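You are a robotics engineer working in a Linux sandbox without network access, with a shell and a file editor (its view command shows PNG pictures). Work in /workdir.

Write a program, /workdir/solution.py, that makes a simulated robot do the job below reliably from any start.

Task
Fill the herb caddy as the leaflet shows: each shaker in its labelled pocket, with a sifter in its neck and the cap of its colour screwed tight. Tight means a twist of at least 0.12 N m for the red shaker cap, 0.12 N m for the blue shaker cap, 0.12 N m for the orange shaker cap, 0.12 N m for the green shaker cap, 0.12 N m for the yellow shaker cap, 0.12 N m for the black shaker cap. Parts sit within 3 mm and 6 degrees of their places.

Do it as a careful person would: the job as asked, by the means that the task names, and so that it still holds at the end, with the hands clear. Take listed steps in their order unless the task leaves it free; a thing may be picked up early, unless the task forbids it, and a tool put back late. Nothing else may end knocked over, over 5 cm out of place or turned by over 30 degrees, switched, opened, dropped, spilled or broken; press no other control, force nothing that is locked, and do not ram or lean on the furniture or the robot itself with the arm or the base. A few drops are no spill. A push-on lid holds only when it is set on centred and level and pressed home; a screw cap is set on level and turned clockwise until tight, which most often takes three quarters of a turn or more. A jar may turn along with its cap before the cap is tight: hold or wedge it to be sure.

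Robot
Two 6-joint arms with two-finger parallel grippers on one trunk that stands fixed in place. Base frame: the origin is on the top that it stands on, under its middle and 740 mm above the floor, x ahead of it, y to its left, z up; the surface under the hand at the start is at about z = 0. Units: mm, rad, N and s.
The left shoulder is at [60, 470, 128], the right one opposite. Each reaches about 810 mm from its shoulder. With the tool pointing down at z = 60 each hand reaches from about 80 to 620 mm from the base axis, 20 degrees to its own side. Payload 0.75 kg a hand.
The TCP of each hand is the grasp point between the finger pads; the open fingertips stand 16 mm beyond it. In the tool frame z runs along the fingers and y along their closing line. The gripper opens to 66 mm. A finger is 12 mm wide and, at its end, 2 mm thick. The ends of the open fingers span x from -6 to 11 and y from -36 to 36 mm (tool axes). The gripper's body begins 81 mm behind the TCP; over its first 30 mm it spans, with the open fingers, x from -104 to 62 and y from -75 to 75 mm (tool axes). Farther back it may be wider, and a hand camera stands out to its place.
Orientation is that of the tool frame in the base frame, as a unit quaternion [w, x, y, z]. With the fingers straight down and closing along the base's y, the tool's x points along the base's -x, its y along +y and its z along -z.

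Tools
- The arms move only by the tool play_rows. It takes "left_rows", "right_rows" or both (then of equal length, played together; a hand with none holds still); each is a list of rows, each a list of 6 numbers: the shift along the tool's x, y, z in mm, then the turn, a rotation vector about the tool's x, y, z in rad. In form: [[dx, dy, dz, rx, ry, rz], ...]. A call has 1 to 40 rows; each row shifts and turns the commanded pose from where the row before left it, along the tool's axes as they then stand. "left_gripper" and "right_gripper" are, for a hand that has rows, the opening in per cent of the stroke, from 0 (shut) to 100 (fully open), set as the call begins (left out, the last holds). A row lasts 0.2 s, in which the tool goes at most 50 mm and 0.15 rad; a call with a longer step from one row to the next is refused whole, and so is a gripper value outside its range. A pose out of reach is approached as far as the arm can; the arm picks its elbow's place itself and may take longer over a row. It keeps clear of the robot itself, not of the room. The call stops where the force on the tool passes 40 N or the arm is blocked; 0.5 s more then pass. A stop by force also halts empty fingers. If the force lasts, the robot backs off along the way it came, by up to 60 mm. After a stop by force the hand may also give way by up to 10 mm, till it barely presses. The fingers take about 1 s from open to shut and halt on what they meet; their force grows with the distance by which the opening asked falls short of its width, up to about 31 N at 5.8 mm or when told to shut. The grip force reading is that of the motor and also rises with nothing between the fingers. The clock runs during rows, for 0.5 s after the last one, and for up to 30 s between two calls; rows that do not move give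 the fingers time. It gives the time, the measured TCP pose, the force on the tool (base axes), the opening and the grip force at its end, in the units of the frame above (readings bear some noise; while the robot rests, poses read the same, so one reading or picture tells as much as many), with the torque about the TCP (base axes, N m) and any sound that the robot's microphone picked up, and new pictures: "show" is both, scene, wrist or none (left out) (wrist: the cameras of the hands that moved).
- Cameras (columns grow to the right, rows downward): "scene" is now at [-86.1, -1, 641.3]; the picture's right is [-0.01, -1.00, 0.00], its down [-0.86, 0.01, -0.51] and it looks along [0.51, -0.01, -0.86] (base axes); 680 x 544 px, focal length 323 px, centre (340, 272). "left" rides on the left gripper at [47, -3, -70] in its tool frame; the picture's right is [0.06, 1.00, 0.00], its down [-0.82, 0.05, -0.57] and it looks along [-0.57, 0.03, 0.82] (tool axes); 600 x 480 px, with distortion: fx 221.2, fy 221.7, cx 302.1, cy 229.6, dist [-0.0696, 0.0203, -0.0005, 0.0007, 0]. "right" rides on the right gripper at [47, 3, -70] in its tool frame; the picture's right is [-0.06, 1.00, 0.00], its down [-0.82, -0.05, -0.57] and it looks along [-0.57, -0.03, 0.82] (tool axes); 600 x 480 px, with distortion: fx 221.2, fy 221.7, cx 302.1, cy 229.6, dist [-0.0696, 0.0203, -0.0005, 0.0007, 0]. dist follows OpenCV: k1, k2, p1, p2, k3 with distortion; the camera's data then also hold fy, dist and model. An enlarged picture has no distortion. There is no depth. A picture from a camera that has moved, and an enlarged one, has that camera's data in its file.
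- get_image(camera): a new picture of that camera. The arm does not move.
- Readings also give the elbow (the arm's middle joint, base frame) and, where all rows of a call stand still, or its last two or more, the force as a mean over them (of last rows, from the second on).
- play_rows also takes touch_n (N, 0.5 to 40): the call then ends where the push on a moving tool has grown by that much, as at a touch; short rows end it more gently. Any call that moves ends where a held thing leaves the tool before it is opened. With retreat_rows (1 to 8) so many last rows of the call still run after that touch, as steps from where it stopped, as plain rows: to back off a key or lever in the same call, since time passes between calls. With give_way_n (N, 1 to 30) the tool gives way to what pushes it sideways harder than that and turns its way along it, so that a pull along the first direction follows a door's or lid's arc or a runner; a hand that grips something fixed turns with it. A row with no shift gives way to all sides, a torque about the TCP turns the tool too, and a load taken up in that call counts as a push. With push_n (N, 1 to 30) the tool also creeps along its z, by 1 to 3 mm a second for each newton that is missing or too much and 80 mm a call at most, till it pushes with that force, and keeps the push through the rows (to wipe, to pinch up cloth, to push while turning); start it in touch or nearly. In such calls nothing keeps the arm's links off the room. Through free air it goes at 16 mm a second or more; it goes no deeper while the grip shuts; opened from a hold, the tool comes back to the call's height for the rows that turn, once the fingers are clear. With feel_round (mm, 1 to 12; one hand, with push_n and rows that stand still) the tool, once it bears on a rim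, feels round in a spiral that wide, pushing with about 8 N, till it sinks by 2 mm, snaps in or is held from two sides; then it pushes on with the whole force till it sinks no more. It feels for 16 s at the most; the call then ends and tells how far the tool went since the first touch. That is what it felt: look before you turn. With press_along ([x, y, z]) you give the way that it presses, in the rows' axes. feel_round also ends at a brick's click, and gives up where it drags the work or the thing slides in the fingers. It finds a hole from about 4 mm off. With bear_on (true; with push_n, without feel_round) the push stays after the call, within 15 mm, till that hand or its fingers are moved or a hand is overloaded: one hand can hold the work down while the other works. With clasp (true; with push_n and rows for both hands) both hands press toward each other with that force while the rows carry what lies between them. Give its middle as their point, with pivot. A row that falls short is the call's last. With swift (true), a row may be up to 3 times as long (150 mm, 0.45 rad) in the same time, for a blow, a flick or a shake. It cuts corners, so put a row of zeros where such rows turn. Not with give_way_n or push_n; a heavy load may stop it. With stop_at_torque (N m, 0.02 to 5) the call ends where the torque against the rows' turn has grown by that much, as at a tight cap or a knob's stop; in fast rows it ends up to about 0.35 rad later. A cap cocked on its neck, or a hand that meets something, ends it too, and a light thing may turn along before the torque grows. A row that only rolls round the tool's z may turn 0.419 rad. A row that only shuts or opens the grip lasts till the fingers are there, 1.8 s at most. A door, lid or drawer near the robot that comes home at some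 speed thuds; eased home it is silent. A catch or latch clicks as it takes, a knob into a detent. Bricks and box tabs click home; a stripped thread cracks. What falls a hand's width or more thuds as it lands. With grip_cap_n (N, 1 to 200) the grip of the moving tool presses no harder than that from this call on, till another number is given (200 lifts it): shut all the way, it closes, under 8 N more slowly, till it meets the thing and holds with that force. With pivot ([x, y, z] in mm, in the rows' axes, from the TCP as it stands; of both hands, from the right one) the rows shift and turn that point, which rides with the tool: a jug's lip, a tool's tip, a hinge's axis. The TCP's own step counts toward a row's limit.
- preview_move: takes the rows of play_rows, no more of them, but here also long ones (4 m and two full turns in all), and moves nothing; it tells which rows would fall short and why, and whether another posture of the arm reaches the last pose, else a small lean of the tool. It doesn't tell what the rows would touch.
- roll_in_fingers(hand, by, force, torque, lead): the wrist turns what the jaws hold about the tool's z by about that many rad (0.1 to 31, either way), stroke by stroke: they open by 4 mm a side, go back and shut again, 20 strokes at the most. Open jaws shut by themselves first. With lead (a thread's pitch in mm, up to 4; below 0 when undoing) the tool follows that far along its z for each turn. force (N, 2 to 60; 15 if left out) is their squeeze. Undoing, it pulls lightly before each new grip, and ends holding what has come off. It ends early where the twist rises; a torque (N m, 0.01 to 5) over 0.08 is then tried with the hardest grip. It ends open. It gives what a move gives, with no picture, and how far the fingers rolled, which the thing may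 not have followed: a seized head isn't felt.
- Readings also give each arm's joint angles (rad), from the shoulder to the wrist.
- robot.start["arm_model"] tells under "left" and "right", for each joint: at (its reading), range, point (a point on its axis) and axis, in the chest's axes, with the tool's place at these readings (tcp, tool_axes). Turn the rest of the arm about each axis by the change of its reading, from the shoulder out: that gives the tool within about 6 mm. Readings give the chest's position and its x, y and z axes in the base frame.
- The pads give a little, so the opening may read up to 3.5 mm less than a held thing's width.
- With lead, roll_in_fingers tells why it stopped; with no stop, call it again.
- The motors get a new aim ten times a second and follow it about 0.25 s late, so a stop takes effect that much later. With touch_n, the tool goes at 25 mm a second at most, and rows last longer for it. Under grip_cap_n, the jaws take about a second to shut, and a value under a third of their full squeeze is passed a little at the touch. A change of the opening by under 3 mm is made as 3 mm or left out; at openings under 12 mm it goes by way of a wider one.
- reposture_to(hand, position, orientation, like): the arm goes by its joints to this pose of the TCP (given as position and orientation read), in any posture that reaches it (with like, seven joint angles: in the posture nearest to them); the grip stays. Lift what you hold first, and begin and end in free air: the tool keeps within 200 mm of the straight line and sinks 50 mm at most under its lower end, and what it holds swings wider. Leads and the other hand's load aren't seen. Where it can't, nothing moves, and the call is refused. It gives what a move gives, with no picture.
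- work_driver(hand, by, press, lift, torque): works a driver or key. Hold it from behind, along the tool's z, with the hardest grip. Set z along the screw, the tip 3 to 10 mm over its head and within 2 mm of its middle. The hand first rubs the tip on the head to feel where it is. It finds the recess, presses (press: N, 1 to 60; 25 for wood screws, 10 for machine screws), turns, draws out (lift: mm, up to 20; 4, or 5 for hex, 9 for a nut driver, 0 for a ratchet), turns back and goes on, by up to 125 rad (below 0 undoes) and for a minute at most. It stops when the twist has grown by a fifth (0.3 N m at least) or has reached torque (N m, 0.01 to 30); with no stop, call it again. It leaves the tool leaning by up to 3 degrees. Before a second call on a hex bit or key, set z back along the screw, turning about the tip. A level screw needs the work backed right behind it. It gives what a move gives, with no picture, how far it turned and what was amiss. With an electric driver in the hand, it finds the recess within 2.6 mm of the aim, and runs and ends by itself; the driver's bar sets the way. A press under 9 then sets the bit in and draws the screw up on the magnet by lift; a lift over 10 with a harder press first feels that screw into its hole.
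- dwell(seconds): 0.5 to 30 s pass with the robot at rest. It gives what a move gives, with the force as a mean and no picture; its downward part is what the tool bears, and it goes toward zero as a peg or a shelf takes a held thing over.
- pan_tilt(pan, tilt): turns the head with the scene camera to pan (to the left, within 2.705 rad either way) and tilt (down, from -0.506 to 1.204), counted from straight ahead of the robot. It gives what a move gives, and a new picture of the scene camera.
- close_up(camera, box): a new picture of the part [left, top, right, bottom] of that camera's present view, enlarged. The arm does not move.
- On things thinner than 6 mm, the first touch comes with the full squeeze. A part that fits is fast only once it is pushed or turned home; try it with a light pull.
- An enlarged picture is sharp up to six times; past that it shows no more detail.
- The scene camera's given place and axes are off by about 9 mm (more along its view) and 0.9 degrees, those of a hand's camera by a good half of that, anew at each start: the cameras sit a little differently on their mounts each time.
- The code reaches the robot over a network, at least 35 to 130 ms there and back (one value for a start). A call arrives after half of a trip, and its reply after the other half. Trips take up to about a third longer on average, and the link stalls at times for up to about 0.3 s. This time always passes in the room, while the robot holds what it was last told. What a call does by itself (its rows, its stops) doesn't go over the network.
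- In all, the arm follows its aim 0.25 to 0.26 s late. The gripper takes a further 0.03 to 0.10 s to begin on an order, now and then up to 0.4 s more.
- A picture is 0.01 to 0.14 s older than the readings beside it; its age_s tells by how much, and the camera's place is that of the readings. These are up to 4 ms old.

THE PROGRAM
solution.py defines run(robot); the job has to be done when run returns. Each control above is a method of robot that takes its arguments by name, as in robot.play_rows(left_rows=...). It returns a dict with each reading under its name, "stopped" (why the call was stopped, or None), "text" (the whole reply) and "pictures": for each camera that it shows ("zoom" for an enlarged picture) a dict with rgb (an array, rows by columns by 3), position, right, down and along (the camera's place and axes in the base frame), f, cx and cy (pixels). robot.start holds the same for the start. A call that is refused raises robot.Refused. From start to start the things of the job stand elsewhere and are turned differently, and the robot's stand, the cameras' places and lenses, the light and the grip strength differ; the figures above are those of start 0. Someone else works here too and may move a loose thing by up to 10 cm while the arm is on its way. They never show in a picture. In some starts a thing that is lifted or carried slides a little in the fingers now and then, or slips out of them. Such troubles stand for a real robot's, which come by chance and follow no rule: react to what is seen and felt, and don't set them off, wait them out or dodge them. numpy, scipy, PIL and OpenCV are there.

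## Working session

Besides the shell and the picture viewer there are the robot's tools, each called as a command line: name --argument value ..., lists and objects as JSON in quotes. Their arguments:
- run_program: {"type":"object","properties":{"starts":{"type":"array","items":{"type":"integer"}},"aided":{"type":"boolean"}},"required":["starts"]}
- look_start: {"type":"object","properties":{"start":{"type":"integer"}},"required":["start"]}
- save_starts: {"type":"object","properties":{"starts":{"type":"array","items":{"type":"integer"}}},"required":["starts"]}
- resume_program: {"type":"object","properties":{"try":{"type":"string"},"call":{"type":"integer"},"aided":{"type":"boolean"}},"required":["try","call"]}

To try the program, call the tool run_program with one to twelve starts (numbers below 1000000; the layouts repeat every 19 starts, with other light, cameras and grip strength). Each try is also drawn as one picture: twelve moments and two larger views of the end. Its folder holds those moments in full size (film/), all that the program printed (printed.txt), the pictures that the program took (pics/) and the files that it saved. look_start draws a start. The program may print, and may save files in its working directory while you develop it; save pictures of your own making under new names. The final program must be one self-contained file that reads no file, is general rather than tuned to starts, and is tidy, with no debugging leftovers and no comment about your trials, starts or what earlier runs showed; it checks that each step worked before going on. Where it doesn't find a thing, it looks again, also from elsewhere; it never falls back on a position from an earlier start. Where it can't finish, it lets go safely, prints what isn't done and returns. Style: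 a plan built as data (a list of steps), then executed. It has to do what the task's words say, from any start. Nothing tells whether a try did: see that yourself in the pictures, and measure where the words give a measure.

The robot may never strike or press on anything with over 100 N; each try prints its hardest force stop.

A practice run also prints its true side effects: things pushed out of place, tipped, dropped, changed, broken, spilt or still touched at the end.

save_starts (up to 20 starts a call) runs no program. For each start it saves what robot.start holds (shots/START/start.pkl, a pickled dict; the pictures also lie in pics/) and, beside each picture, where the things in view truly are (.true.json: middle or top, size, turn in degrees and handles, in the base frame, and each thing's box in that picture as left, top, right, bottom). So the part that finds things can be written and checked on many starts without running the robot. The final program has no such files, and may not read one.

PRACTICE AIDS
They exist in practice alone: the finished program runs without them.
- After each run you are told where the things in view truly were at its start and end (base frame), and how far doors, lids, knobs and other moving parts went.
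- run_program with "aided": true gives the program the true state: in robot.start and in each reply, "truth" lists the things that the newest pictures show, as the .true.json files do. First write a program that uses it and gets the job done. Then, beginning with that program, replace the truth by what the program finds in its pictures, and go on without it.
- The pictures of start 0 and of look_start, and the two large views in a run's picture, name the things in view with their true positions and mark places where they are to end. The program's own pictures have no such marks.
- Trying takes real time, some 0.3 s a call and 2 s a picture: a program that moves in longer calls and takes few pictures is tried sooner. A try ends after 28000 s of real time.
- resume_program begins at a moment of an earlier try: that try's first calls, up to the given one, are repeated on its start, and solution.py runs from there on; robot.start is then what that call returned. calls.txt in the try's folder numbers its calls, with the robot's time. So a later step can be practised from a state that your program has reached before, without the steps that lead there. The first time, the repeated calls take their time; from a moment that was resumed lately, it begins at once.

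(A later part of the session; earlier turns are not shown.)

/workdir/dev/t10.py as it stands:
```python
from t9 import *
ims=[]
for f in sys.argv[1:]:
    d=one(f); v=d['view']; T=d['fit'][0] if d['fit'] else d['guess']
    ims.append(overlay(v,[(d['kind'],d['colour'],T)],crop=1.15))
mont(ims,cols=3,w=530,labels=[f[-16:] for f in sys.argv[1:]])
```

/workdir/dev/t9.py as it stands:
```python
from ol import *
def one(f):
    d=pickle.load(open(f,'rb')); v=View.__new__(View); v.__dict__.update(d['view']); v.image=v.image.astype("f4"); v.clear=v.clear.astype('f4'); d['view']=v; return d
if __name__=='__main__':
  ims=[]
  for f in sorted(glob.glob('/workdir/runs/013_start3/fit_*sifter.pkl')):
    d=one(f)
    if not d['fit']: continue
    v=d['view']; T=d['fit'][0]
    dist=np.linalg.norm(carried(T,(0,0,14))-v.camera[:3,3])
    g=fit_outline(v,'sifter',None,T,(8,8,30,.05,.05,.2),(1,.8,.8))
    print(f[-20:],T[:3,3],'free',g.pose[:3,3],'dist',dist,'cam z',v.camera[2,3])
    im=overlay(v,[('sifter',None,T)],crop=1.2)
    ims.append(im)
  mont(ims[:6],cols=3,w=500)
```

run_program --starts '[0,3,4,1,2,5]' --aided true

```text
start 0: the program ran to its end; ended at 691 s after 425 calls; force stops 0; side effects: none; picture: runs/025_start0/film.png
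truly, at the start (base frame, mm): bamboo herb caddy middle [306.0, 25.0, 17.0], turned 19.0 degrees; garlic shaker middle [407.0, 371.0, 41.0], turned -95.0 degrees; white sifter middle [261.0, 371.0, 11.0], turned -90.0 degrees; oregano shaker middle [407.0, 299.0, 41.0], turned -86.0 degrees; white sifter middle [261.0, 299.0, 11.0], turned -90.0 degrees; salt shaker middle [407.0, 227.0, 41.0], turned -82.0 degrees; white sifter middle [261.0, 227.0, 11.0], turned -90.0 degrees; chilli shaker middle [394.0, -178.0, 41.0], turned -95.0 degrees; white sifter middle [248.0, -178.0, 11.0], turned -90.0 degrees; pepper shaker middle [394.0, -250.0, 41.0], turned -86.0 degrees; white sifter middle [172.0, -294.0, 7.0], turned 154.0 degrees; seasoning shaker middle [394.0, -322.0, 41.0], turned -82.0 degrees; white sifter middle [248.0, -322.0, 11.0], turned -90.0 degrees; red shaker cap middle [334.0, 371.0, 15.0], turned -90.0 degrees; blue shaker cap middle [334.0, 299.0, 15.0], turned -90.0 degrees; orange shaker cap middle [334.0, 227.0, 15.0], turned -90.0 degrees
truly, at the end (base frame, mm): bamboo herb caddy middle [306.0, 25.0, 17.0], turned 19.0 degrees; garlic shaker middle [411.0, 372.0, 41.0], turned -95.0 degrees; white sifter middle [245.0, 345.0, 11.0], turned -90.0 degrees; oregano shaker middle [410.0, 298.0, 41.0], turned -86.0 degrees; white sifter middle [265.0, 300.0, 11.0], turned -75.0 degrees; salt shaker middle [408.0, 226.0, 41.0], turned -82.0 degrees; white sifter middle [266.0, 226.0, 11.0], turned -88.0 degrees; chilli shaker middle [400.0, -178.0, 41.0], turned -94.0 degrees; white sifter middle [256.0, -178.0, 11.0], turned -179.0 degrees; pepper shaker middle [403.0, -249.0, 41.0], turned -85.0 degrees; white sifter middle [176.0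, -293.0, 7.0], turned -119.0 degrees; seasoning shaker middle [401.0, -323.0, 41.0], turned -82.0 degrees; white sifter middle [258.0, -323.0, 11.0], turned -89.0 degrees; red shaker cap middle [334.0, 371.0, 15.0], turned -90.0 degrees; blue shaker cap middle [338.0, 300.0, 15.0], turned -97.0 degrees; orange shaker cap middle [337.0, 226.0, 15.0], turned -79.0 degrees

start 3: the program ran to its end; ended at 725 s after 440 calls; force stops 0; side effects: none; picture: runs/025_start3/film.png
truly, at the start (base frame, mm): bamboo herb caddy middle [358.0, -83.0, 17.0], turned 158.0 degrees; garlic shaker middle [456.0, 301.0, 41.0], turned -95.0 degrees; white sifter middle [310.0, 302.0, 11.0], turned -90.0 degrees; oregano shaker middle [456.0, 229.0, 41.0], turned -86.0 degrees; white sifter middle [310.0, 230.0, 11.0], turned -90.0 degrees; salt shaker middle [455.0, 157.0, 41.0], turned -82.0 degrees; white sifter middle [309.0, 158.0, 11.0], turned -90.0 degrees; chilli shaker middle [456.0, -284.0, 41.0], turned -97.0 degrees; white sifter middle [310.0, -280.0, 11.0], turned -92.0 degrees; pepper shaker middle [454.0, -356.0, 41.0], turned -88.0 degrees; white sifter middle [308.0, -352.0, 11.0], turned -92.0 degrees; seasoning shaker middle [452.0, -428.0, 41.0], turned -84.0 degrees; white sifter middle [210.0, -376.0, 7.0], turned -145.0 degrees; red shaker cap middle [383.0, 302.0, 15.0], turned -90.0 degrees; blue shaker cap middle [383.0, 230.0, 15.0], turned -90.0 degrees; orange shaker cap middle [382.0, 158.0, 15.0], turned -90.0 degrees
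truly, at the end (base frame, mm): bamboo herb caddy middle [358.0, -83.0, 17.0], turned 158.0 degrees; garlic shaker middle [458.0, 301.0, 41.0], turned -96.0 degrees; white sifter middle [310.0, 303.0, 11.0], turned -62.0 degrees; oregano shaker middle [456.0, 229.0, 41.0], turned -86.0 degrees; white sifter middle [309.0, 231.0, 11.0], turned -91.0 degrees; salt shaker middle [456.0, 158.0, 41.0], turned -82.0 degrees; white sifter middle [313.0, 158.0, 11.0], turned -77.0 degrees; chilli shaker middle [458.0, -283.0, 41.0], turned -97.0 degrees; white sifter middle [318.0, -279.0, 11.0], turned -92.0 degrees; pepper shaker middle [455.0, -354.0, 41.0], turned -88.0 degrees; white sifter middle [317.0, -351.0, 11.0], turned -92.0 degrees; seasoning shaker middle [454.0, -426.0, 41.0], turned -84.0 degrees; white sifter middle [213.0, -372.0, 7.0], turned -113.0 degrees; red shaker cap middle [383.0, 301.0, 15.0], turned -90.0 degrees; blue shaker cap middle [383.0, 229.0, 15.0], turned -90.0 degrees; orange shaker cap middle [383.0, 157.0, 15.0], turned -90.0 degrees

start 4: the program ran to its end; ended at 686 s after 439 calls; force stops 0; side effects: none; picture: runs/025_start4/film.png
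truly, at the start (base frame, mm): bamboo herb caddy middle [327.0, 12.0, 17.0], turned -93.0 degrees; garlic shaker middle [380.0, 395.0, 41.0], turned -89.0 degrees; white sifter middle [234.0, 379.0, 11.0], turned -84.0 degrees; oregano shaker middle [388.0, 323.0, 41.0], turned -80.0 degrees; white sifter middle [242.0, 307.0, 11.0], turned -84.0 degrees; salt shaker middle [396.0, 252.0, 41.0], turned -76.0 degrees; white sifter middle [250.0, 235.0, 11.0], turned -84.0 degrees; chilli shaker middle [402.0, -183.0, 41.0], turned -95.0 degrees; white sifter middle [256.0, -183.0, 11.0], turned -90.0 degrees; pepper shaker middle [401.0, -255.0, 41.0], turned -86.0 degrees; white sifter middle [243.0, -354.0, 11.0], turned 24.0 degrees; seasoning shaker middle [401.0, -327.0, 41.0], turned -82.0 degrees; white sifter middle [89.0, -263.0, 7.0], turned 50.0 degrees; red shaker cap middle [307.0, 387.0, 15.0], turned -84.0 degrees; blue shaker cap middle [315.0, 315.0, 15.0], turned -84.0 degrees; orange shaker cap middle [323.0, 244.0, 15.0], turned -84.0 degrees
truly, at the end (base frame, mm): bamboo herb caddy middle [327.0, 12.0, 17.0], turned -93.0 degrees; garlic shaker middle [386.0, 393.0, 41.0], turned -89.0 degrees; white sifter middle [247.0, 378.0, 11.0], turned -24.0 degrees; oregano shaker middle [393.0, 323.0, 41.0], turned -80.0 degrees; white sifter middle [254.0, 305.0, 11.0], turned -51.0 degrees; salt shaker middle [385.0, 251.0, 41.0], turned -90.0 degrees; white sifter middle [261.0, 232.0, 11.0], turned -86.0 degrees; chilli shaker middle [403.0, -181.0, 41.0], turned -96.0 degrees; white sifter middle [263.0, -178.0, 11.0], turned 165.0 degrees; pepper shaker middle [403.0, -253.0, 41.0], turned -86.0 degrees; white sifter middle [261.0, -300.0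, 11.0], turned 24.0 degrees; seasoning shaker middle [404.0, -325.0, 41.0], turned -83.0 degrees; white sifter middle [88.0, -251.0, 7.0], turned 21.0 degrees; red shaker cap middle [313.0, 387.0, 15.0], turned -43.0 degrees; blue shaker cap middle [322.0, 315.0, 15.0], turned -83.0 degrees; orange shaker cap middle [329.0, 242.0, 15.0], turned -111.0 degrees

start 1: the program ran to its end; ended at 723 s after 471 calls; force stops 0; side effects: none; picture: runs/025_start1/film.png
truly, at the start (base frame, mm): bamboo herb caddy middle [362.0, 15.0, 17.0], turned -90.0 degrees; garlic shaker middle [400.0, 388.0, 41.0], turned -94.0 degrees; white sifter middle [254.0, 387.0, 11.0], turned -89.0 degrees; oregano shaker middle [400.0, 316.0, 41.0], turned -85.0 degrees; white sifter middle [254.0, 315.0, 11.0], turned -89.0 degrees; salt shaker middle [401.0, 244.0, 41.0], turned -81.0 degrees; white sifter middle [255.0, 243.0, 11.0], turned -89.0 degrees; chilli shaker middle [394.0, -178.0, 41.0], turned -95.0 degrees; white sifter middle [248.0, -178.0, 11.0], turned -90.0 degrees; pepper shaker middle [394.0, -250.0, 41.0], turned -86.0 degrees; white sifter middle [263.0, -292.0, 11.0], turned -21.0 degrees; seasoning shaker middle [394.0, -322.0, 41.0], turned -82.0 degrees; white sifter middle [172.0, -279.0, 7.0], turned -27.0 degrees; red shaker cap middle [327.0, 388.0, 15.0], turned -89.0 degrees; blue shaker cap middle [327.0, 316.0, 15.0], turned -89.0 degrees; orange shaker cap middle [328.0, 244.0, 15.0], turned -89.0 degrees
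truly, at the end (base frame, mm): bamboo herb caddy middle [362.0, 15.0, 17.0], turned -90.0 degrees; garlic shaker middle [402.0, 389.0, 41.0], turned -94.0 degrees; white sifter middle [271.0, 359.0, 11.0], turned -58.0 degrees; oregano shaker middle [404.0, 317.0, 41.0], turned -85.0 degrees; white sifter middle [258.0, 315.0, 11.0], turned -59.0 degrees; salt shaker middle [403.0, 245.0, 41.0], turned -80.0 degrees; white sifter middle [259.0, 242.0, 11.0], turned -90.0 degrees; chilli shaker middle [398.0, -177.0, 41.0], turned -95.0 degrees; white sifter middle [258.0, -176.0, 11.0], turned -149.0 degrees; pepper shaker middle [402.0, -248.0, 41.0], turned -85.0 degrees; white sifter middle [272.0, -288.0, 11.0], turned -25.0 degrees; seasoning shaker middle [399.0, -320.0, 41.0], turned -82.0 degrees; white sifter middle [178.0, -271.0, 7.0], turned 113.0 degrees; red shaker cap middle [331.0, 388.0, 15.0], turned -100.0 degrees; blue shaker cap middle [333.0, 316.0, 15.0], turned -93.0 degrees; orange shaker cap middle [329.0, 243.0, 15.0], turned -89.0 degrees

start 2: the program ran to its end; ended at 674 s after 431 calls; force stops 0; side effects: none; picture: runs/025_start2/film.png
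truly, at the start (base frame, mm): bamboo herb caddy middle [330.0, -21.0, 17.0], turned 95.0 degrees; garlic shaker middle [394.0, 333.0, 41.0], turned -91.0 degrees; white sifter middle [248.0, 324.0, 11.0], turned -86.0 degrees; oregano shaker middle [398.0, 261.0, 41.0], turned -82.0 degrees; white sifter middle [252.0, 252.0, 11.0], turned -86.0 degrees; salt shaker middle [403.0, 189.0, 41.0], turned -78.0 degrees; white sifter middle [257.0, 181.0, 11.0], turned -86.0 degrees; chilli shaker middle [400.0, -230.0, 41.0], turned -96.0 degrees; white sifter middle [254.0, -229.0, 11.0], turned -91.0 degrees; pepper shaker middle [400.0, -302.0, 41.0], turned -87.0 degrees; white sifter middle [108.0, -336.0, 7.0], turned -40.0 degrees; seasoning shaker middle [399.0, -374.0, 41.0], turned -83.0 degrees; white sifter middle [179.0, -395.0, 7.0], turned -80.0 degrees; red shaker cap middle [321.0, 329.0, 15.0], turned -86.0 degrees; blue shaker cap middle [325.0, 257.0, 15.0], turned -86.0 degrees; orange shaker cap middle [330.0, 185.0, 15.0], turned -86.0 degrees
truly, at the end (base frame, mm): bamboo herb caddy middle [330.0, -21.0, 17.0], turned 95.0 degrees; garlic shaker middle [401.0, 331.0, 41.0], turned -91.0 degrees; white sifter middle [260.0, 324.0, 11.0], turned -86.0 degrees; oregano shaker middle [402.0, 259.0, 41.0], turned -82.0 degrees; white sifter middle [259.0, 252.0, 11.0], turned -86.0 degrees; salt shaker middle [408.0, 187.0, 41.0], turned -78.0 degrees; white sifter middle [263.0, 180.0, 11.0], turned -88.0 degrees; chilli shaker middle [400.0, -230.0, 41.0], turned -96.0 degrees; white sifter middle [258.0, -224.0, 11.0], turned 167.0 degrees; pepper shaker middle [400.0, -302.0, 41.0], turned -87.0 degrees; white sifter middle [108.0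, -336.0, 7.0], turned -40.0 degrees; seasoning shaker middle [400.0, -376.0, 41.0], turned -83.0 degrees; white sifter middle [179.0, -395.0, 7.0], turned -80.0 degrees; red shaker cap middle [321.0, 328.0, 15.0], turned -86.0 degrees; blue shaker cap middle [332.0, 257.0, 15.0], turned -95.0 degrees; orange shaker cap middle [337.0, 184.0, 15.0], turned 44.0 degrees

start 5: the program ran to its end; ended at 720 s after 442 calls; force stops 1, the hardest at 48 N; side effects: none; picture: runs/025_start5/film.png
truly, at the start (base frame, mm): bamboo herb caddy middle [301.0, 33.0, 17.0], turned -64.0 degrees; garlic shaker middle [394.0, 394.0, 41.0], turned -94.0 degrees; white sifter middle [248.0, 391.0, 11.0], turned -89.0 degrees; oregano shaker middle [396.0, 322.0, 41.0], turned -85.0 degrees; white sifter middle [250.0, 319.0, 11.0], turned -89.0 degrees; salt shaker middle [397.0, 250.0, 41.0], turned -81.0 degrees; white sifter middle [251.0, 247.0, 11.0], turned -89.0 degrees; chilli shaker middle [394.0, -178.0, 41.0], turned -95.0 degrees; white sifter middle [248.0, -178.0, 11.0], turned -90.0 degrees; pepper shaker middle [394.0, -250.0, 41.0], turned -86.0 degrees; white sifter middle [180.0, -339.0, 9.0], turned -90.0 degrees; seasoning shaker middle [394.0, -322.0, 41.0], turned -82.0 degrees; white sifter middle [254.0, -285.0, 11.0], turned 100.0 degrees; red shaker cap middle [321.0, 392.0, 15.0], turned -89.0 degrees; blue shaker cap middle [323.0, 320.0, 15.0], turned -89.0 degrees; orange shaker cap middle [324.0, 248.0, 15.0], turned -89.0 degrees
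truly, at the end (base frame, mm): bamboo herb caddy middle [301.0, 33.0, 17.0], turned -64.0 degrees; garlic shaker middle [398.0, 393.0, 41.0], turned -93.0 degrees; white sifter middle [252.0, 389.0, 11.0], turned -14.0 degrees; oregano shaker middle [401.0, 322.0, 41.0], turned -85.0 degrees; white sifter middle [254.0, 317.0, 11.0], turned -88.0 degrees; salt shaker middle [399.0, 248.0, 41.0], turned -81.0 degrees; white sifter middle [256.0, 246.0, 11.0], turned -74.0 degrees; chilli shaker middle [397.0, -177.0, 41.0], turned -95.0 degrees; white sifter middle [254.0, -179.0, 11.0], turned -166.0 degrees; pepper shaker middle [400.0, -250.0, 41.0], turned -86.0 degrees; white sifter middle [181.0, -342.0, 9.0], turned -99.0 degrees; seasoning shaker middle [395.0, -321.0, 41.0], turned -82.0 degrees; white sifter middle [265.0, -286.0, 11.0], turned 96.0 degrees; red shaker cap middle [324.0, 393.0, 15.0], turned -80.0 degrees; blue shaker cap middle [323.0, 320.0, 15.0], turned -89.0 degrees; orange shaker cap middle [327.0, 248.0, 15.0], turned -89.0 degrees
```

```bash
cd /workdir; for d in runs/025_*; do echo == $d $(grep -c ^OK $d/out.txt); grep -e LOST -e after -e gone -e FAILED $d/out.txt | cut -c1-330; tail -3 $d/printed.txt; done
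```

```text
== runs/025_start0 21
LOST 0 ('sifter', None) the sifter is not where it was at [279.8 370.1  38.5] call 45 t 86.7
  after 56 [('shaker', 6), ('sifter', 6), ('cap', 6)] [('white si', [245.0, 345.0, 11.0]), ('white si', [261.0, 299.0, 11.0]), ('white si', [261.0, 227.0, 11.0]), ('white si', [248.0, -178.0, 11.0]), ('white si', [172.0, -294.0, 7.0]), ('white si', [248.0, -322.0, 11.0])]
LOST 7 ('cap', 'red') the cap is not where it was at [350.1 370.4  48.7] call 160 t 256.6
  after 171 [('shaker', 6), ('sifter', 6), ('cap', 6)] [('red shak', [334.0, 371.0, 15.0]), ('blue sha', [334.0, 299.0, 15.0]), ('orange s', [334.0, 227.0, 15.0])]
gone ('sifter', None)
== runs/025_start1 21
LOST 2 ('sifter', None) the right arm was stopped: stopped in row 4 (right hand): the held thing left the tool; th at [ 174.7 -270.6   28.9] call 96 t 160.9
  after 107 [('shaker', 6), ('sifter', 6), ('cap', 6)] [('white si', [254.0, 387.0, 11.0]), ('white si', [256.0, 316.0, 11.0]), ('white si', [255.0, 243.0, 11.0]), ('white si', [249.0, -178.0, 11.0]), ('white si', [268.0, -290.0, 11.0]), ('white si', [177.0, -275.0, 7.0])]
LOST 8 ('cap', 'orange') the cap is not where it was at [332. 245.  50.] call 201 t 315.6
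  after 212 [('shaker', 6), ('sifter', 6), ('cap', 6)] [('red shak', [330.0, 388.0, 15.0]), ('blue sha', [328.0, 316.0, 15.0]), ('orange s', [328.0, 244.0, 15.0])]
LOST 22 ('sifter', None) the sifter is not where it was at [262.5 387.4  39. ] call 440 t 683.4
  after 451 [('shaker', 6), ('sifter', 6), ('cap', 6)] [('white si', [271.0, 359.0, 11.0]), ('white si', [258.0, 315.0, 11.0]), ('white si', [259.0, 242.0, 11.0]), ('white si', [253.0, -177.0, 11.0]), ('white si', [272.0, -288.0, 11.0]), ('white si', [178.0, -271.0, 7.0])]
== runs/025_start2 16
LOST 0 ('sifter', None) the sifter is not where it was at [256.6 177.4 133.1] call 43 t 80.5
  after 54 [('shaker', 6), ('sifter', 6), ('cap', 6)] [('white si', [248.0, 324.0, 11.0]), ('white si', [252.0, 252.0, 11.0]), ('white si', [257.0, 181.0, 11.0]), ('white si', [254.0, -229.0, 11.0]), ('white si', [108.0, -336.0, 7.0]), ('white si', [179.0, -395.0, 7.0])]
LOST 1 ('sifter', None) the sifter is not where it was at [250.2 250.6 129.4] call 56 t 96.4
  after 67 [('shaker', 6), ('sifter', 6), ('cap', 6)] [('white si', [248.0, 324.0, 11.0]), ('white si', [252.0, 252.0, 11.0]), ('white si', [257.0, 181.0, 11.0]), ('white si', [254.0, -229.0, 11.0]), ('white si', [108.0, -336.0, 7.0]), ('white si', [179.0, -395.0, 7.0])]
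LOST 2 ('sifter', None) the right arm was stopped: None at [ 178.2 -398.6   95.3] call 70 t 116.1
  after 81 [('shaker', 6), ('sifter', 6), ('cap', 6)] [('white si', [248.0, 324.0, 11.0]), ('white si', [252.0, 252.0, 11.0]), ('white si', [257.0, 181.0, 11.0]), ('white si', [254.0, -229.0, 11.0]), ('white si', [108.0, -336.0, 7.0]), ('white si', [179.0, -395.0, 7.0])]
LOST 5 ('sifter', None) the right arm was stopped: None at [ 108.6 -337.6   70.2] call 120 t 189.8
  after 131 [('shaker', 6), ('sifter', 6), ('cap', 6)] [('white si', [254.0, 324.0, 11.0]), ('white si', [253.0, 252.0, 11.0]), ('white si', [257.0, 180.0, 11.0]), ('white si', [257.0, -226.0, 11.0]), ('white si', [108.0, -336.0, 7.0]), ('white si', [179.0, -395.0, 7.0])]
LOST 7 ('cap', 'red') the cap is not where it was at [314.2 329.7  46.2] call 154 t 240.2
  after 165 [('shaker', 6), ('sifter', 6), ('cap', 6)] [('red shak', [321.0, 329.0, 15.0]), ('blue sha', [325.0, 257.0, 15.0]), ('orange s', [330.0, 185.0, 15.0])]
LOST 9 ('cap', 'yellow') the cap is not where it was at [ 325.1 -301.5   48.1] call 186 t 293.1
  after 197 [('shaker', 6), ('sifter', 6), ('cap', 6)] [('red shak', [321.0, 329.0, 15.0]), ('blue sha', [326.0, 257.0, 15.0]), ('orange s', [337.0, 185.0, 15.0])]
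LOST 20 ('sifter', None) the right arm was stopped: None at [ 179.3 -397.5   92. ] call 368 t 587.1
  after 379 [('shaker', 6), ('sifter', 6), ('cap', 6)] [('white si', [255.0, 324.0, 11.0]), ('white si', [259.0, 252.0, 11.0]), ('white si', [263.0, 180.0, 11.0]), ('white si', [257.0, -226.0, 11.0]), ('white si', [108.0, -336.0, 7.0]), ('white si', [179.0, -395.0, 7.0])]
LOST 23 ('sifter', None) the right arm was stopped: None at [ 107.6 -338.    72.5] call 420 t 662.5
  after 431 [('shaker', 6), ('sifter', 6), ('cap', 6)] [('white si', [260.0, 324.0, 11.0]), ('white si', [259.0, 252.0, 11.0]), ('white si', [263.0, 180.0, 11.0]), ('white si', [258.0, -224.0, 11.0]), ('white si', [108.0, -336.0, 7.0]), ('white si', [179.0, -395.0, 7.0])]
== runs/025_start3 21
LOST 7 ('cap', 'red') the cap is not where it was at [386.9 290.4  50.4] call 168 t 266.8
  after 179 [('shaker', 6), ('sifter', 6), ('cap', 6)] [('red shak', [383.0, 302.0, 15.0]), ('blue sha', [383.0, 230.0, 15.0]), ('orange s', [382.0, 158.0, 15.0])]
LOST 8 ('cap', 'orange') the cap is not where it was at [384.1 148.   50.7] call 183 t 286.3
  after 194 [('shaker', 6), ('sifter', 6), ('cap', 6)] [('red shak', [383.0, 302.0, 15.0]), ('blue sha', [383.0, 230.0, 15.0]), ('orange s', [382.0, 158.0, 15.0])]
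LOST 11 ('cap', 'blue') the cap is not where it was at [384.8 220.2  50. ] call 231 t 371.2
  after 242 [('shaker', 6), ('sifter', 6), ('cap', 6)] [('red shak', [383.0, 302.0, 15.0]), ('blue sha', [383.0, 230.0, 15.0]), ('orange s', [382.0, 158.0, 15.0])]
== runs/025_start4 20
LOST 4 ('sifter', None) the sifter is not where it was at [ 254.7 -343.4   42.1] call 120 t 195.0
  after 131 [('shaker', 6), ('sifter', 6), ('cap', 6)] [('white si', [241.0, 379.0, 11.0]), ('white si', [246.0, 307.0, 11.0]), ('white si', [256.0, 234.0, 11.0]), ('white si', [256.0, -183.0, 11.0]), ('white si', [261.0, -300.0, 11.0]), ('white si', [89.0, -257.0, 7.0])]
LOST 10 ('cap', 'black') the cap is not where it was at [ 339.8 -320.9   47. ] call 218 t 349.4
  after 229 [('shaker', 6), ('sifter', 6), ('cap', 6)] [('red shak', [313.0, 387.0, 15.0]), ('blue sha', [315.0, 315.0, 15.0]), ('orange s', [328.0, 243.0, 15.0])]
LOST 17 ('shaker', 'blue') the left arm was stopped: stopped in row 5 (left hand): the held thing left the tool; the  at [371.1 204.   96.4] call 337 t 541.0
  after 348 [('shaker', 6), ('sifter', 6), ('cap', 6)] [('garlic s', [386.0, 393.0, 41.0]), ('oregano ', [393.0, 323.0, 41.0]), ('salt sha', [385.0, 252.0, 41.0]), ('chilli s', [403.0, -181.0, 41.0]), ('pepper s', [403.0, -253.0, 41.0]), ('seasonin', [404.0, -325.0, 41.0])]
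gone ('sifter', None)
== runs/025_start5 21
    !! 142 stopped in row 4 (right hand): the force on the tool passed its limit at 48 N (the readings are from after the stop); the commanded pose is now the measured one []
LOST 10 ('cap', 'black') the cap is not where it was at [ 323.5 -318.3   49.1] call 215 t 360.9
  after 226 [('shaker', 6), ('sifter', 6), ('cap', 6)] [('red shak', [324.0, 393.0, 15.0]), ('blue sha', [323.0, 320.0, 15.0]), ('orange s', [326.0, 248.0, 15.0])]
LOST 11 ('cap', 'blue') the cap is not where it was at [328.7 324.1  49.2] call 230 t 378.0
  after 241 [('shaker', 6), ('sifter', 6), ('cap', 6)] [('red shak', [324.0, 393.0, 15.0]), ('blue sha', [323.0, 320.0, 15.0]), ('orange s', [326.0, 248.0, 15.0])]
LOST 14 ('shaker', 'orange') the shaker is not where it was at [ 399.1 -316.5  133.4] call 276 t 452.4
  after 287 [('shaker', 6), ('sifter', 6), ('cap', 6)] [('garlic s', [394.0, 394.0, 41.0]), ('oregano ', [401.0, 322.0, 41.0]), ('salt sha', [398.0, 250.0, 41.0]), ('chilli s', [397.0, -178.0, 41.0]), ('pepper s', [395.0, -250.0, 41.0]), ('seasonin', [395.0, -322.0, 41.0])]
```

```bash
cd /workdir && python3 dev/t10.py runs/025_start0/fit_0160_cap.pkl runs/025_start1/fit_0201_cap.pkl runs/025_start2/fit_0186_cap.pkl runs/025_start3/fit_0231_cap.pkl runs/025_start4/fit_0218_cap.pkl runs/025_start5/fit_0215_cap.pkl runs/025_start2/fit_0043_sifter.pkl runs/025_start2/fit_0056_sifter.pkl runs/025_start5/fit_0276_shaker.pkl; grep -h "see cap" runs/025*/out.txt | awk '{print $3,$4,$(NF-2)}' | grep -v NONE | awk '{k=$1" "$2; v=substr($3,2)+0; n[k]++; s[k]+=v; if(!(k in m)||v<m[k])m[k]=v} END{for(k in n)print k,n[k],s[k]/n[k],m[k]}' | sort; awk '$1>=138 && $1<=144' runs/025_start5/moves.txt | cut -c1-140
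```

```text
black w20 6 0.901667 0.85
black w8 14 1.78214 0.45
blue w20 6 0.783333 0.75
blue w8 14 1.86643 0.67
green w20 6 0.845 0.8
green w8 18 0.866111 0.67
orange w20 6 0.743333 0.7
orange w8 14 1.80286 0.57
red w20 6 0.821667 0.68
red w8 12 2.62917 0.59
yellow w20 6 0.821667 0.68
yellow w8 16 1.29813 0.46
139 235.1 play right 25 {} [183.2, -342.9, 47.5] q7 -0.01 F [-0.6, 1.7, 4.1] Mz -0.03 op 34.1 28.3  
141 236.5 play right 4 {} [182.6, -342.6, 29.5] q7 -0.007 F [-1.1, -0.8, 11.2] Mz -0.01 op 34.1 28.0  
142 237.9 play right 4 {} [182.7, -342.0, 27.0] q7 -0.005 F [-2.3, -2.6, 5.1] Mz -0.06 op 34.3 28.1 stopped in row 4 (right hand): the force
143 238.7 repo right 0 {} [182.8, -342.0, 27.1] q7 -0.009 F [-2.8, -1.0, 1.9] Mz 0.03 op 34.3 28.1  
144 239.6 play right 1 {'right_gripper': 71.66666666666667} [183.1, -341.8, 27.5] q7 -0.009 F [-1.9, -0.8, -0.3] Mz -0.01 op 47.3 0.0  
```

View /workdir/pics/m.png

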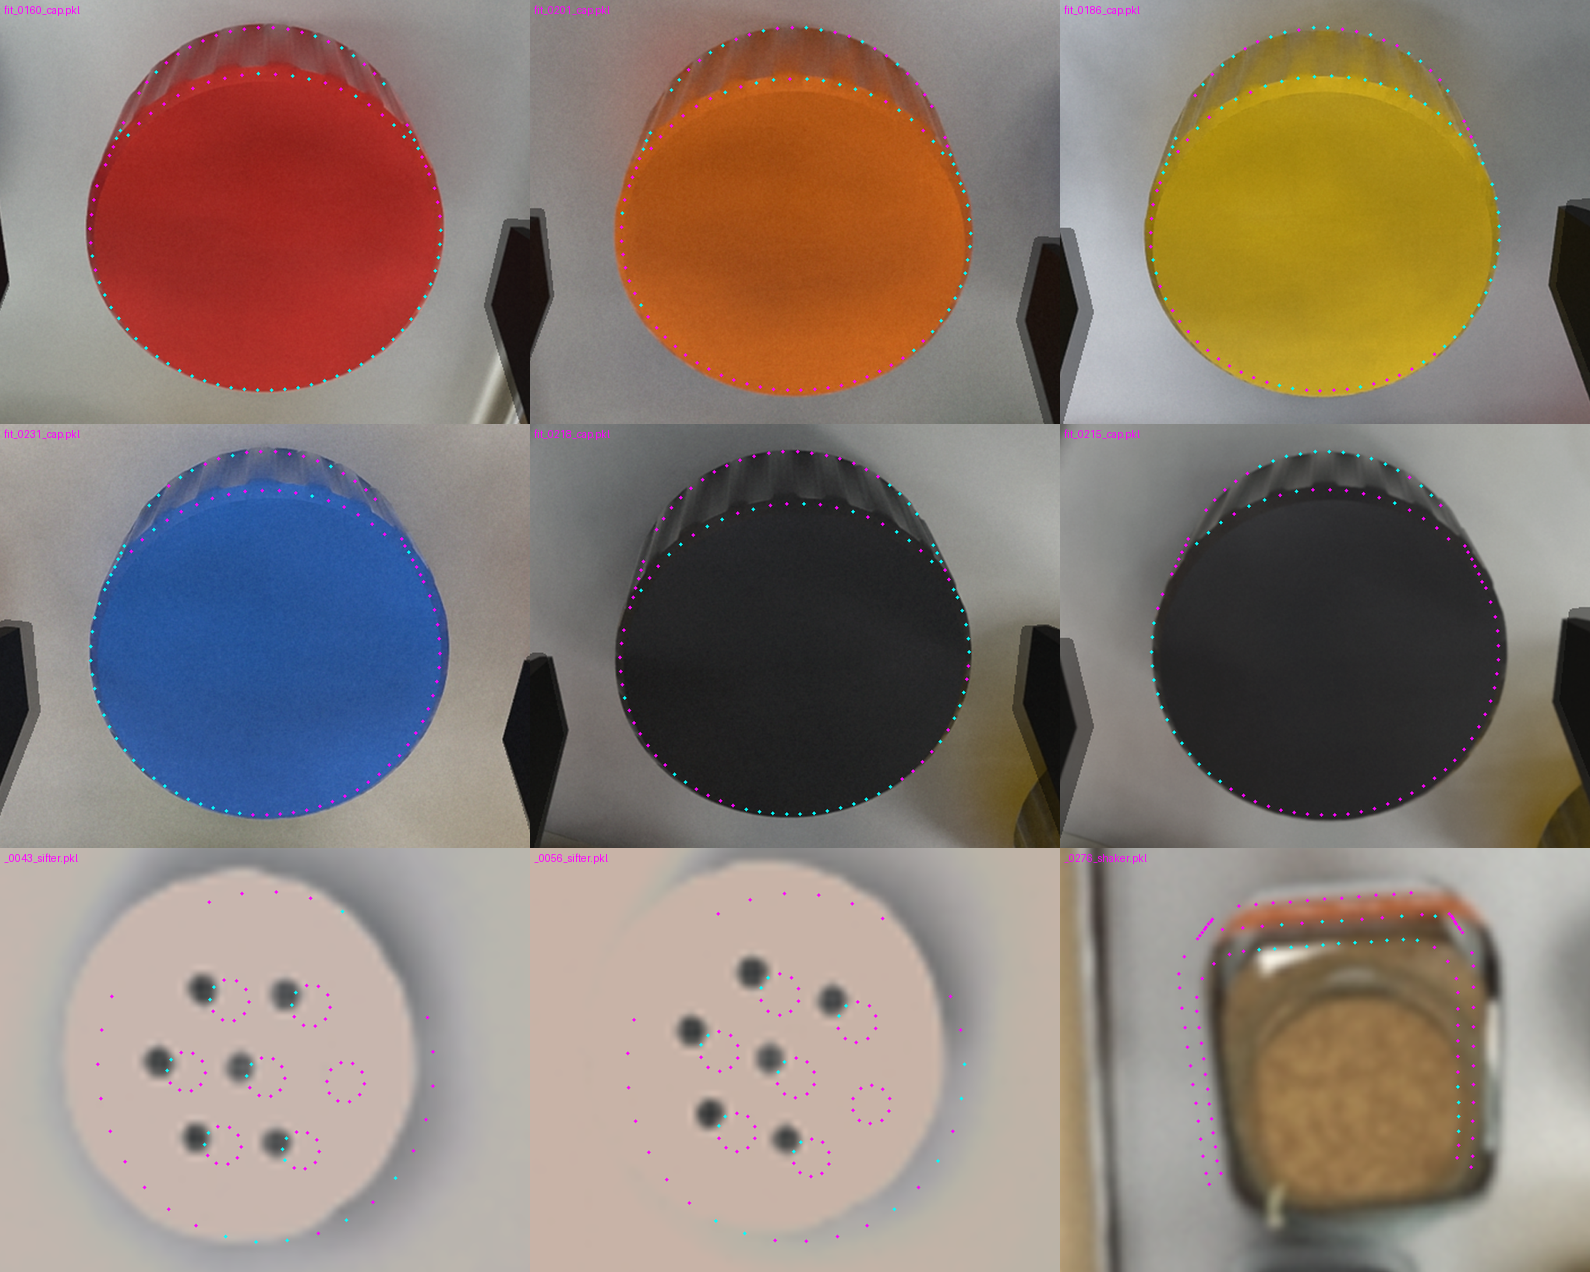

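```bash
cd /workdir && wc -l src/*.py dev/*.py && cat src/p1_geometry.py
```

```text
   137 src/p1_geometry.py
   436 src/p2_vision.py
   330 src/p3_arm.py
   236 src/p4_bench.py
   155 src/p5_work.py
   302 src/p6_job.py
    25 dev/a1.py
    22 dev/a2.py
    18 dev/a3.py
    26 dev/a4.py
    10 dev/a5.py
    22 dev/a6.py
    21 dev/a7.py
    26 dev/a8.py
    46 dev/e1.py
    22 dev/e10.py
    16 dev/e2.py
    35 dev/e3.py
    18 dev/e4.py
    29 dev/e5.py
    31 dev/e6.py
    12 dev/e7.py
     5 dev/e8.py
    13 dev/e9.py
     2 dev/full.py
    91 dev/head.py
    26 dev/j1.py
     5 dev/j2.py
    16 dev/j3.py
    20 dev/j4.py
    20 dev/j5.py
    16 dev/j6.py
    14 dev/mont.py
    28 dev/ol.py
     7 dev/rep.py
     9 dev/sub.py
    14 dev/t1.py
     6 dev/t10.py
     8 dev/t11.py
    21 dev/t12.py
    15 dev/t13.py
    10 dev/t2.py
    11 dev/t3.py
    20 dev/t4.py
    15 dev/t5.py
    41 dev/t6.py
    22 dev/t7.py
    11 dev/t8.py
    15 dev/t9.py
    68 dev/v0.py
    61 dev/x0.py
  2585 total
"""Fills the herb caddy as its leaflet shows: shakers, then sifters, then caps.

Lengths are in mm and angles in rad.  A pose is a 4 x 4 matrix.  The world frame is the
base frame as the scene camera sees it; both arms are calibrated to it on the caddy's labels.
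"""
import copy
from collections import namedtuple

import cv2
import numpy as np
from scipy.optimize import least_squares
from scipy.spatial.transform import Rotation

# ------------------------------------------------------------------ the things

# The leaflet's view from above: each pocket's middle in the caddy's frame.
POCKETS = {"green": (-76, 48), "red": (0, 48), "orange": (76, 48),
           "yellow": (-76, -34), "black": (0, -34), "blue": (76, -34)}
CADDY_HALF, CADDY_TOP, POCKET_FLOOR = np.array([120.0, 85.0]), 34.0, 12.0
LABEL_HALF, LABEL_SHIFT = np.array([28.0, 8.0]), np.array([0.0, -38.0])
SHAKER_HALF, SHAKER_TOP, SHAKER_CORNER, BAND = 21.15, 74.0, 7.2, (26.4, 52.4)
HERB_HALF, HERB_CORNER, HERB_TOP = 18.6, 7.5, 55.4
SIFTER_RADIUS, SIFTER_TOP, SIFTER_BEVEL = 17.8, 14.0, 1.1
HOLE_RADIUS, HOLE_RING = 2.0, 8.43
CAP_RADIUS, CAP_TOP, CAP_BEVEL = 21.8, 22.4, 1.5
# How high a sifter's foot stands in its shaker; a cap meets the thread at the same height.
NECK = 68.0


class Trouble(Exception):
    """A step cannot be finished."""


# ------------------------------------------------------------------ geometry

UP = np.array([0.0, 0.0, 1.0])
DOWN = np.diag([-1.0, 1.0, -1.0])


def turn(vector):
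    return Rotation.from_rotvec(vector).as_matrix()


def turn_of(rotation):
    return Rotation.from_matrix(rotation).as_rotvec()


def pose(rotation=None, place=(0, 0, 0)):
    T = np.eye(4)
    if rotation is not None:
        T[:3, :3] = rotation
    T[:3, 3] = place
    return T


def inverse(T):
    return pose(T[:3, :3].T, -T[:3, :3].T @ T[:3, 3])


def carried(T, points):
    return np.asarray(points, float) @ T[:3, :3].T + T[:3, 3]


def nudge(step):
    """The pose given by a shift and a rotation vector."""
    return pose(turn(step[3:]), step[:3])


def nudge_of(T):
    return np.r_[T[:3, 3], turn_of(T[:3, :3])]


def shifted(T, by):
    return pose(None, by) @ T


def raised(T, z):
    """The same pose, at this height at least."""
    return shifted(T, max(z - T[2, 3], 0) * UP)


def way_between(T, target):
    """The shift and the turn, in world axes, that lead from one pose to another."""
    return np.r_[target[:3, 3] - T[:3, 3], turn_of(target[:3, :3] @ T[:3, :3].T)]


def standing(place, yaw=0.0):
    """The pose of an upright thing whose foot is at this place."""
    return pose(turn(yaw * UP), place)


def pointing_down(place, yaw):
    """A vertical tool pose; its camera looks along the heading yaw."""
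    return pose(turn(yaw * UP) @ DOWN, place)


def yaw_of(T):
    """The heading of a thing, or of a tool that points down."""
    return float(np.arctan2(-T[0, 1], T[1, 1]))


def tilt_of(T):
    return float(np.arccos(np.clip(abs(T[2, 2]), 0, 1)))


def wrapped(angle, period=2 * np.pi):
    return (angle + period / 2) % period - period / 2


def heading(angle):
    """Level unit vectors for one angle or for many."""
    angle = np.asarray(angle, float)
    return np.stack([np.cos(angle), np.sin(angle), 0 * angle], -1)


def bearing(vector):
    return float(np.arctan2(vector[1], vector[0]))


def apart(a, b):
    """The level distance between places."""
    return np.linalg.norm(np.asarray(a)[..., :2] - np.asarray(b)[..., :2], axis=-1)


def at_height(flat, z):
    flat = np.asarray(flat, float)[..., :2]
    return np.concatenate([flat, np.full(flat.shape[:-1] + (1,), z)], -1)


def grid(xs, ys):
    return np.stack(np.meshgrid(xs, ys, indexing="ij"), -1).astype(float)


def ramp(value, low, high):
    return np.clip((value - low) / (high - low), 0, 1)
```

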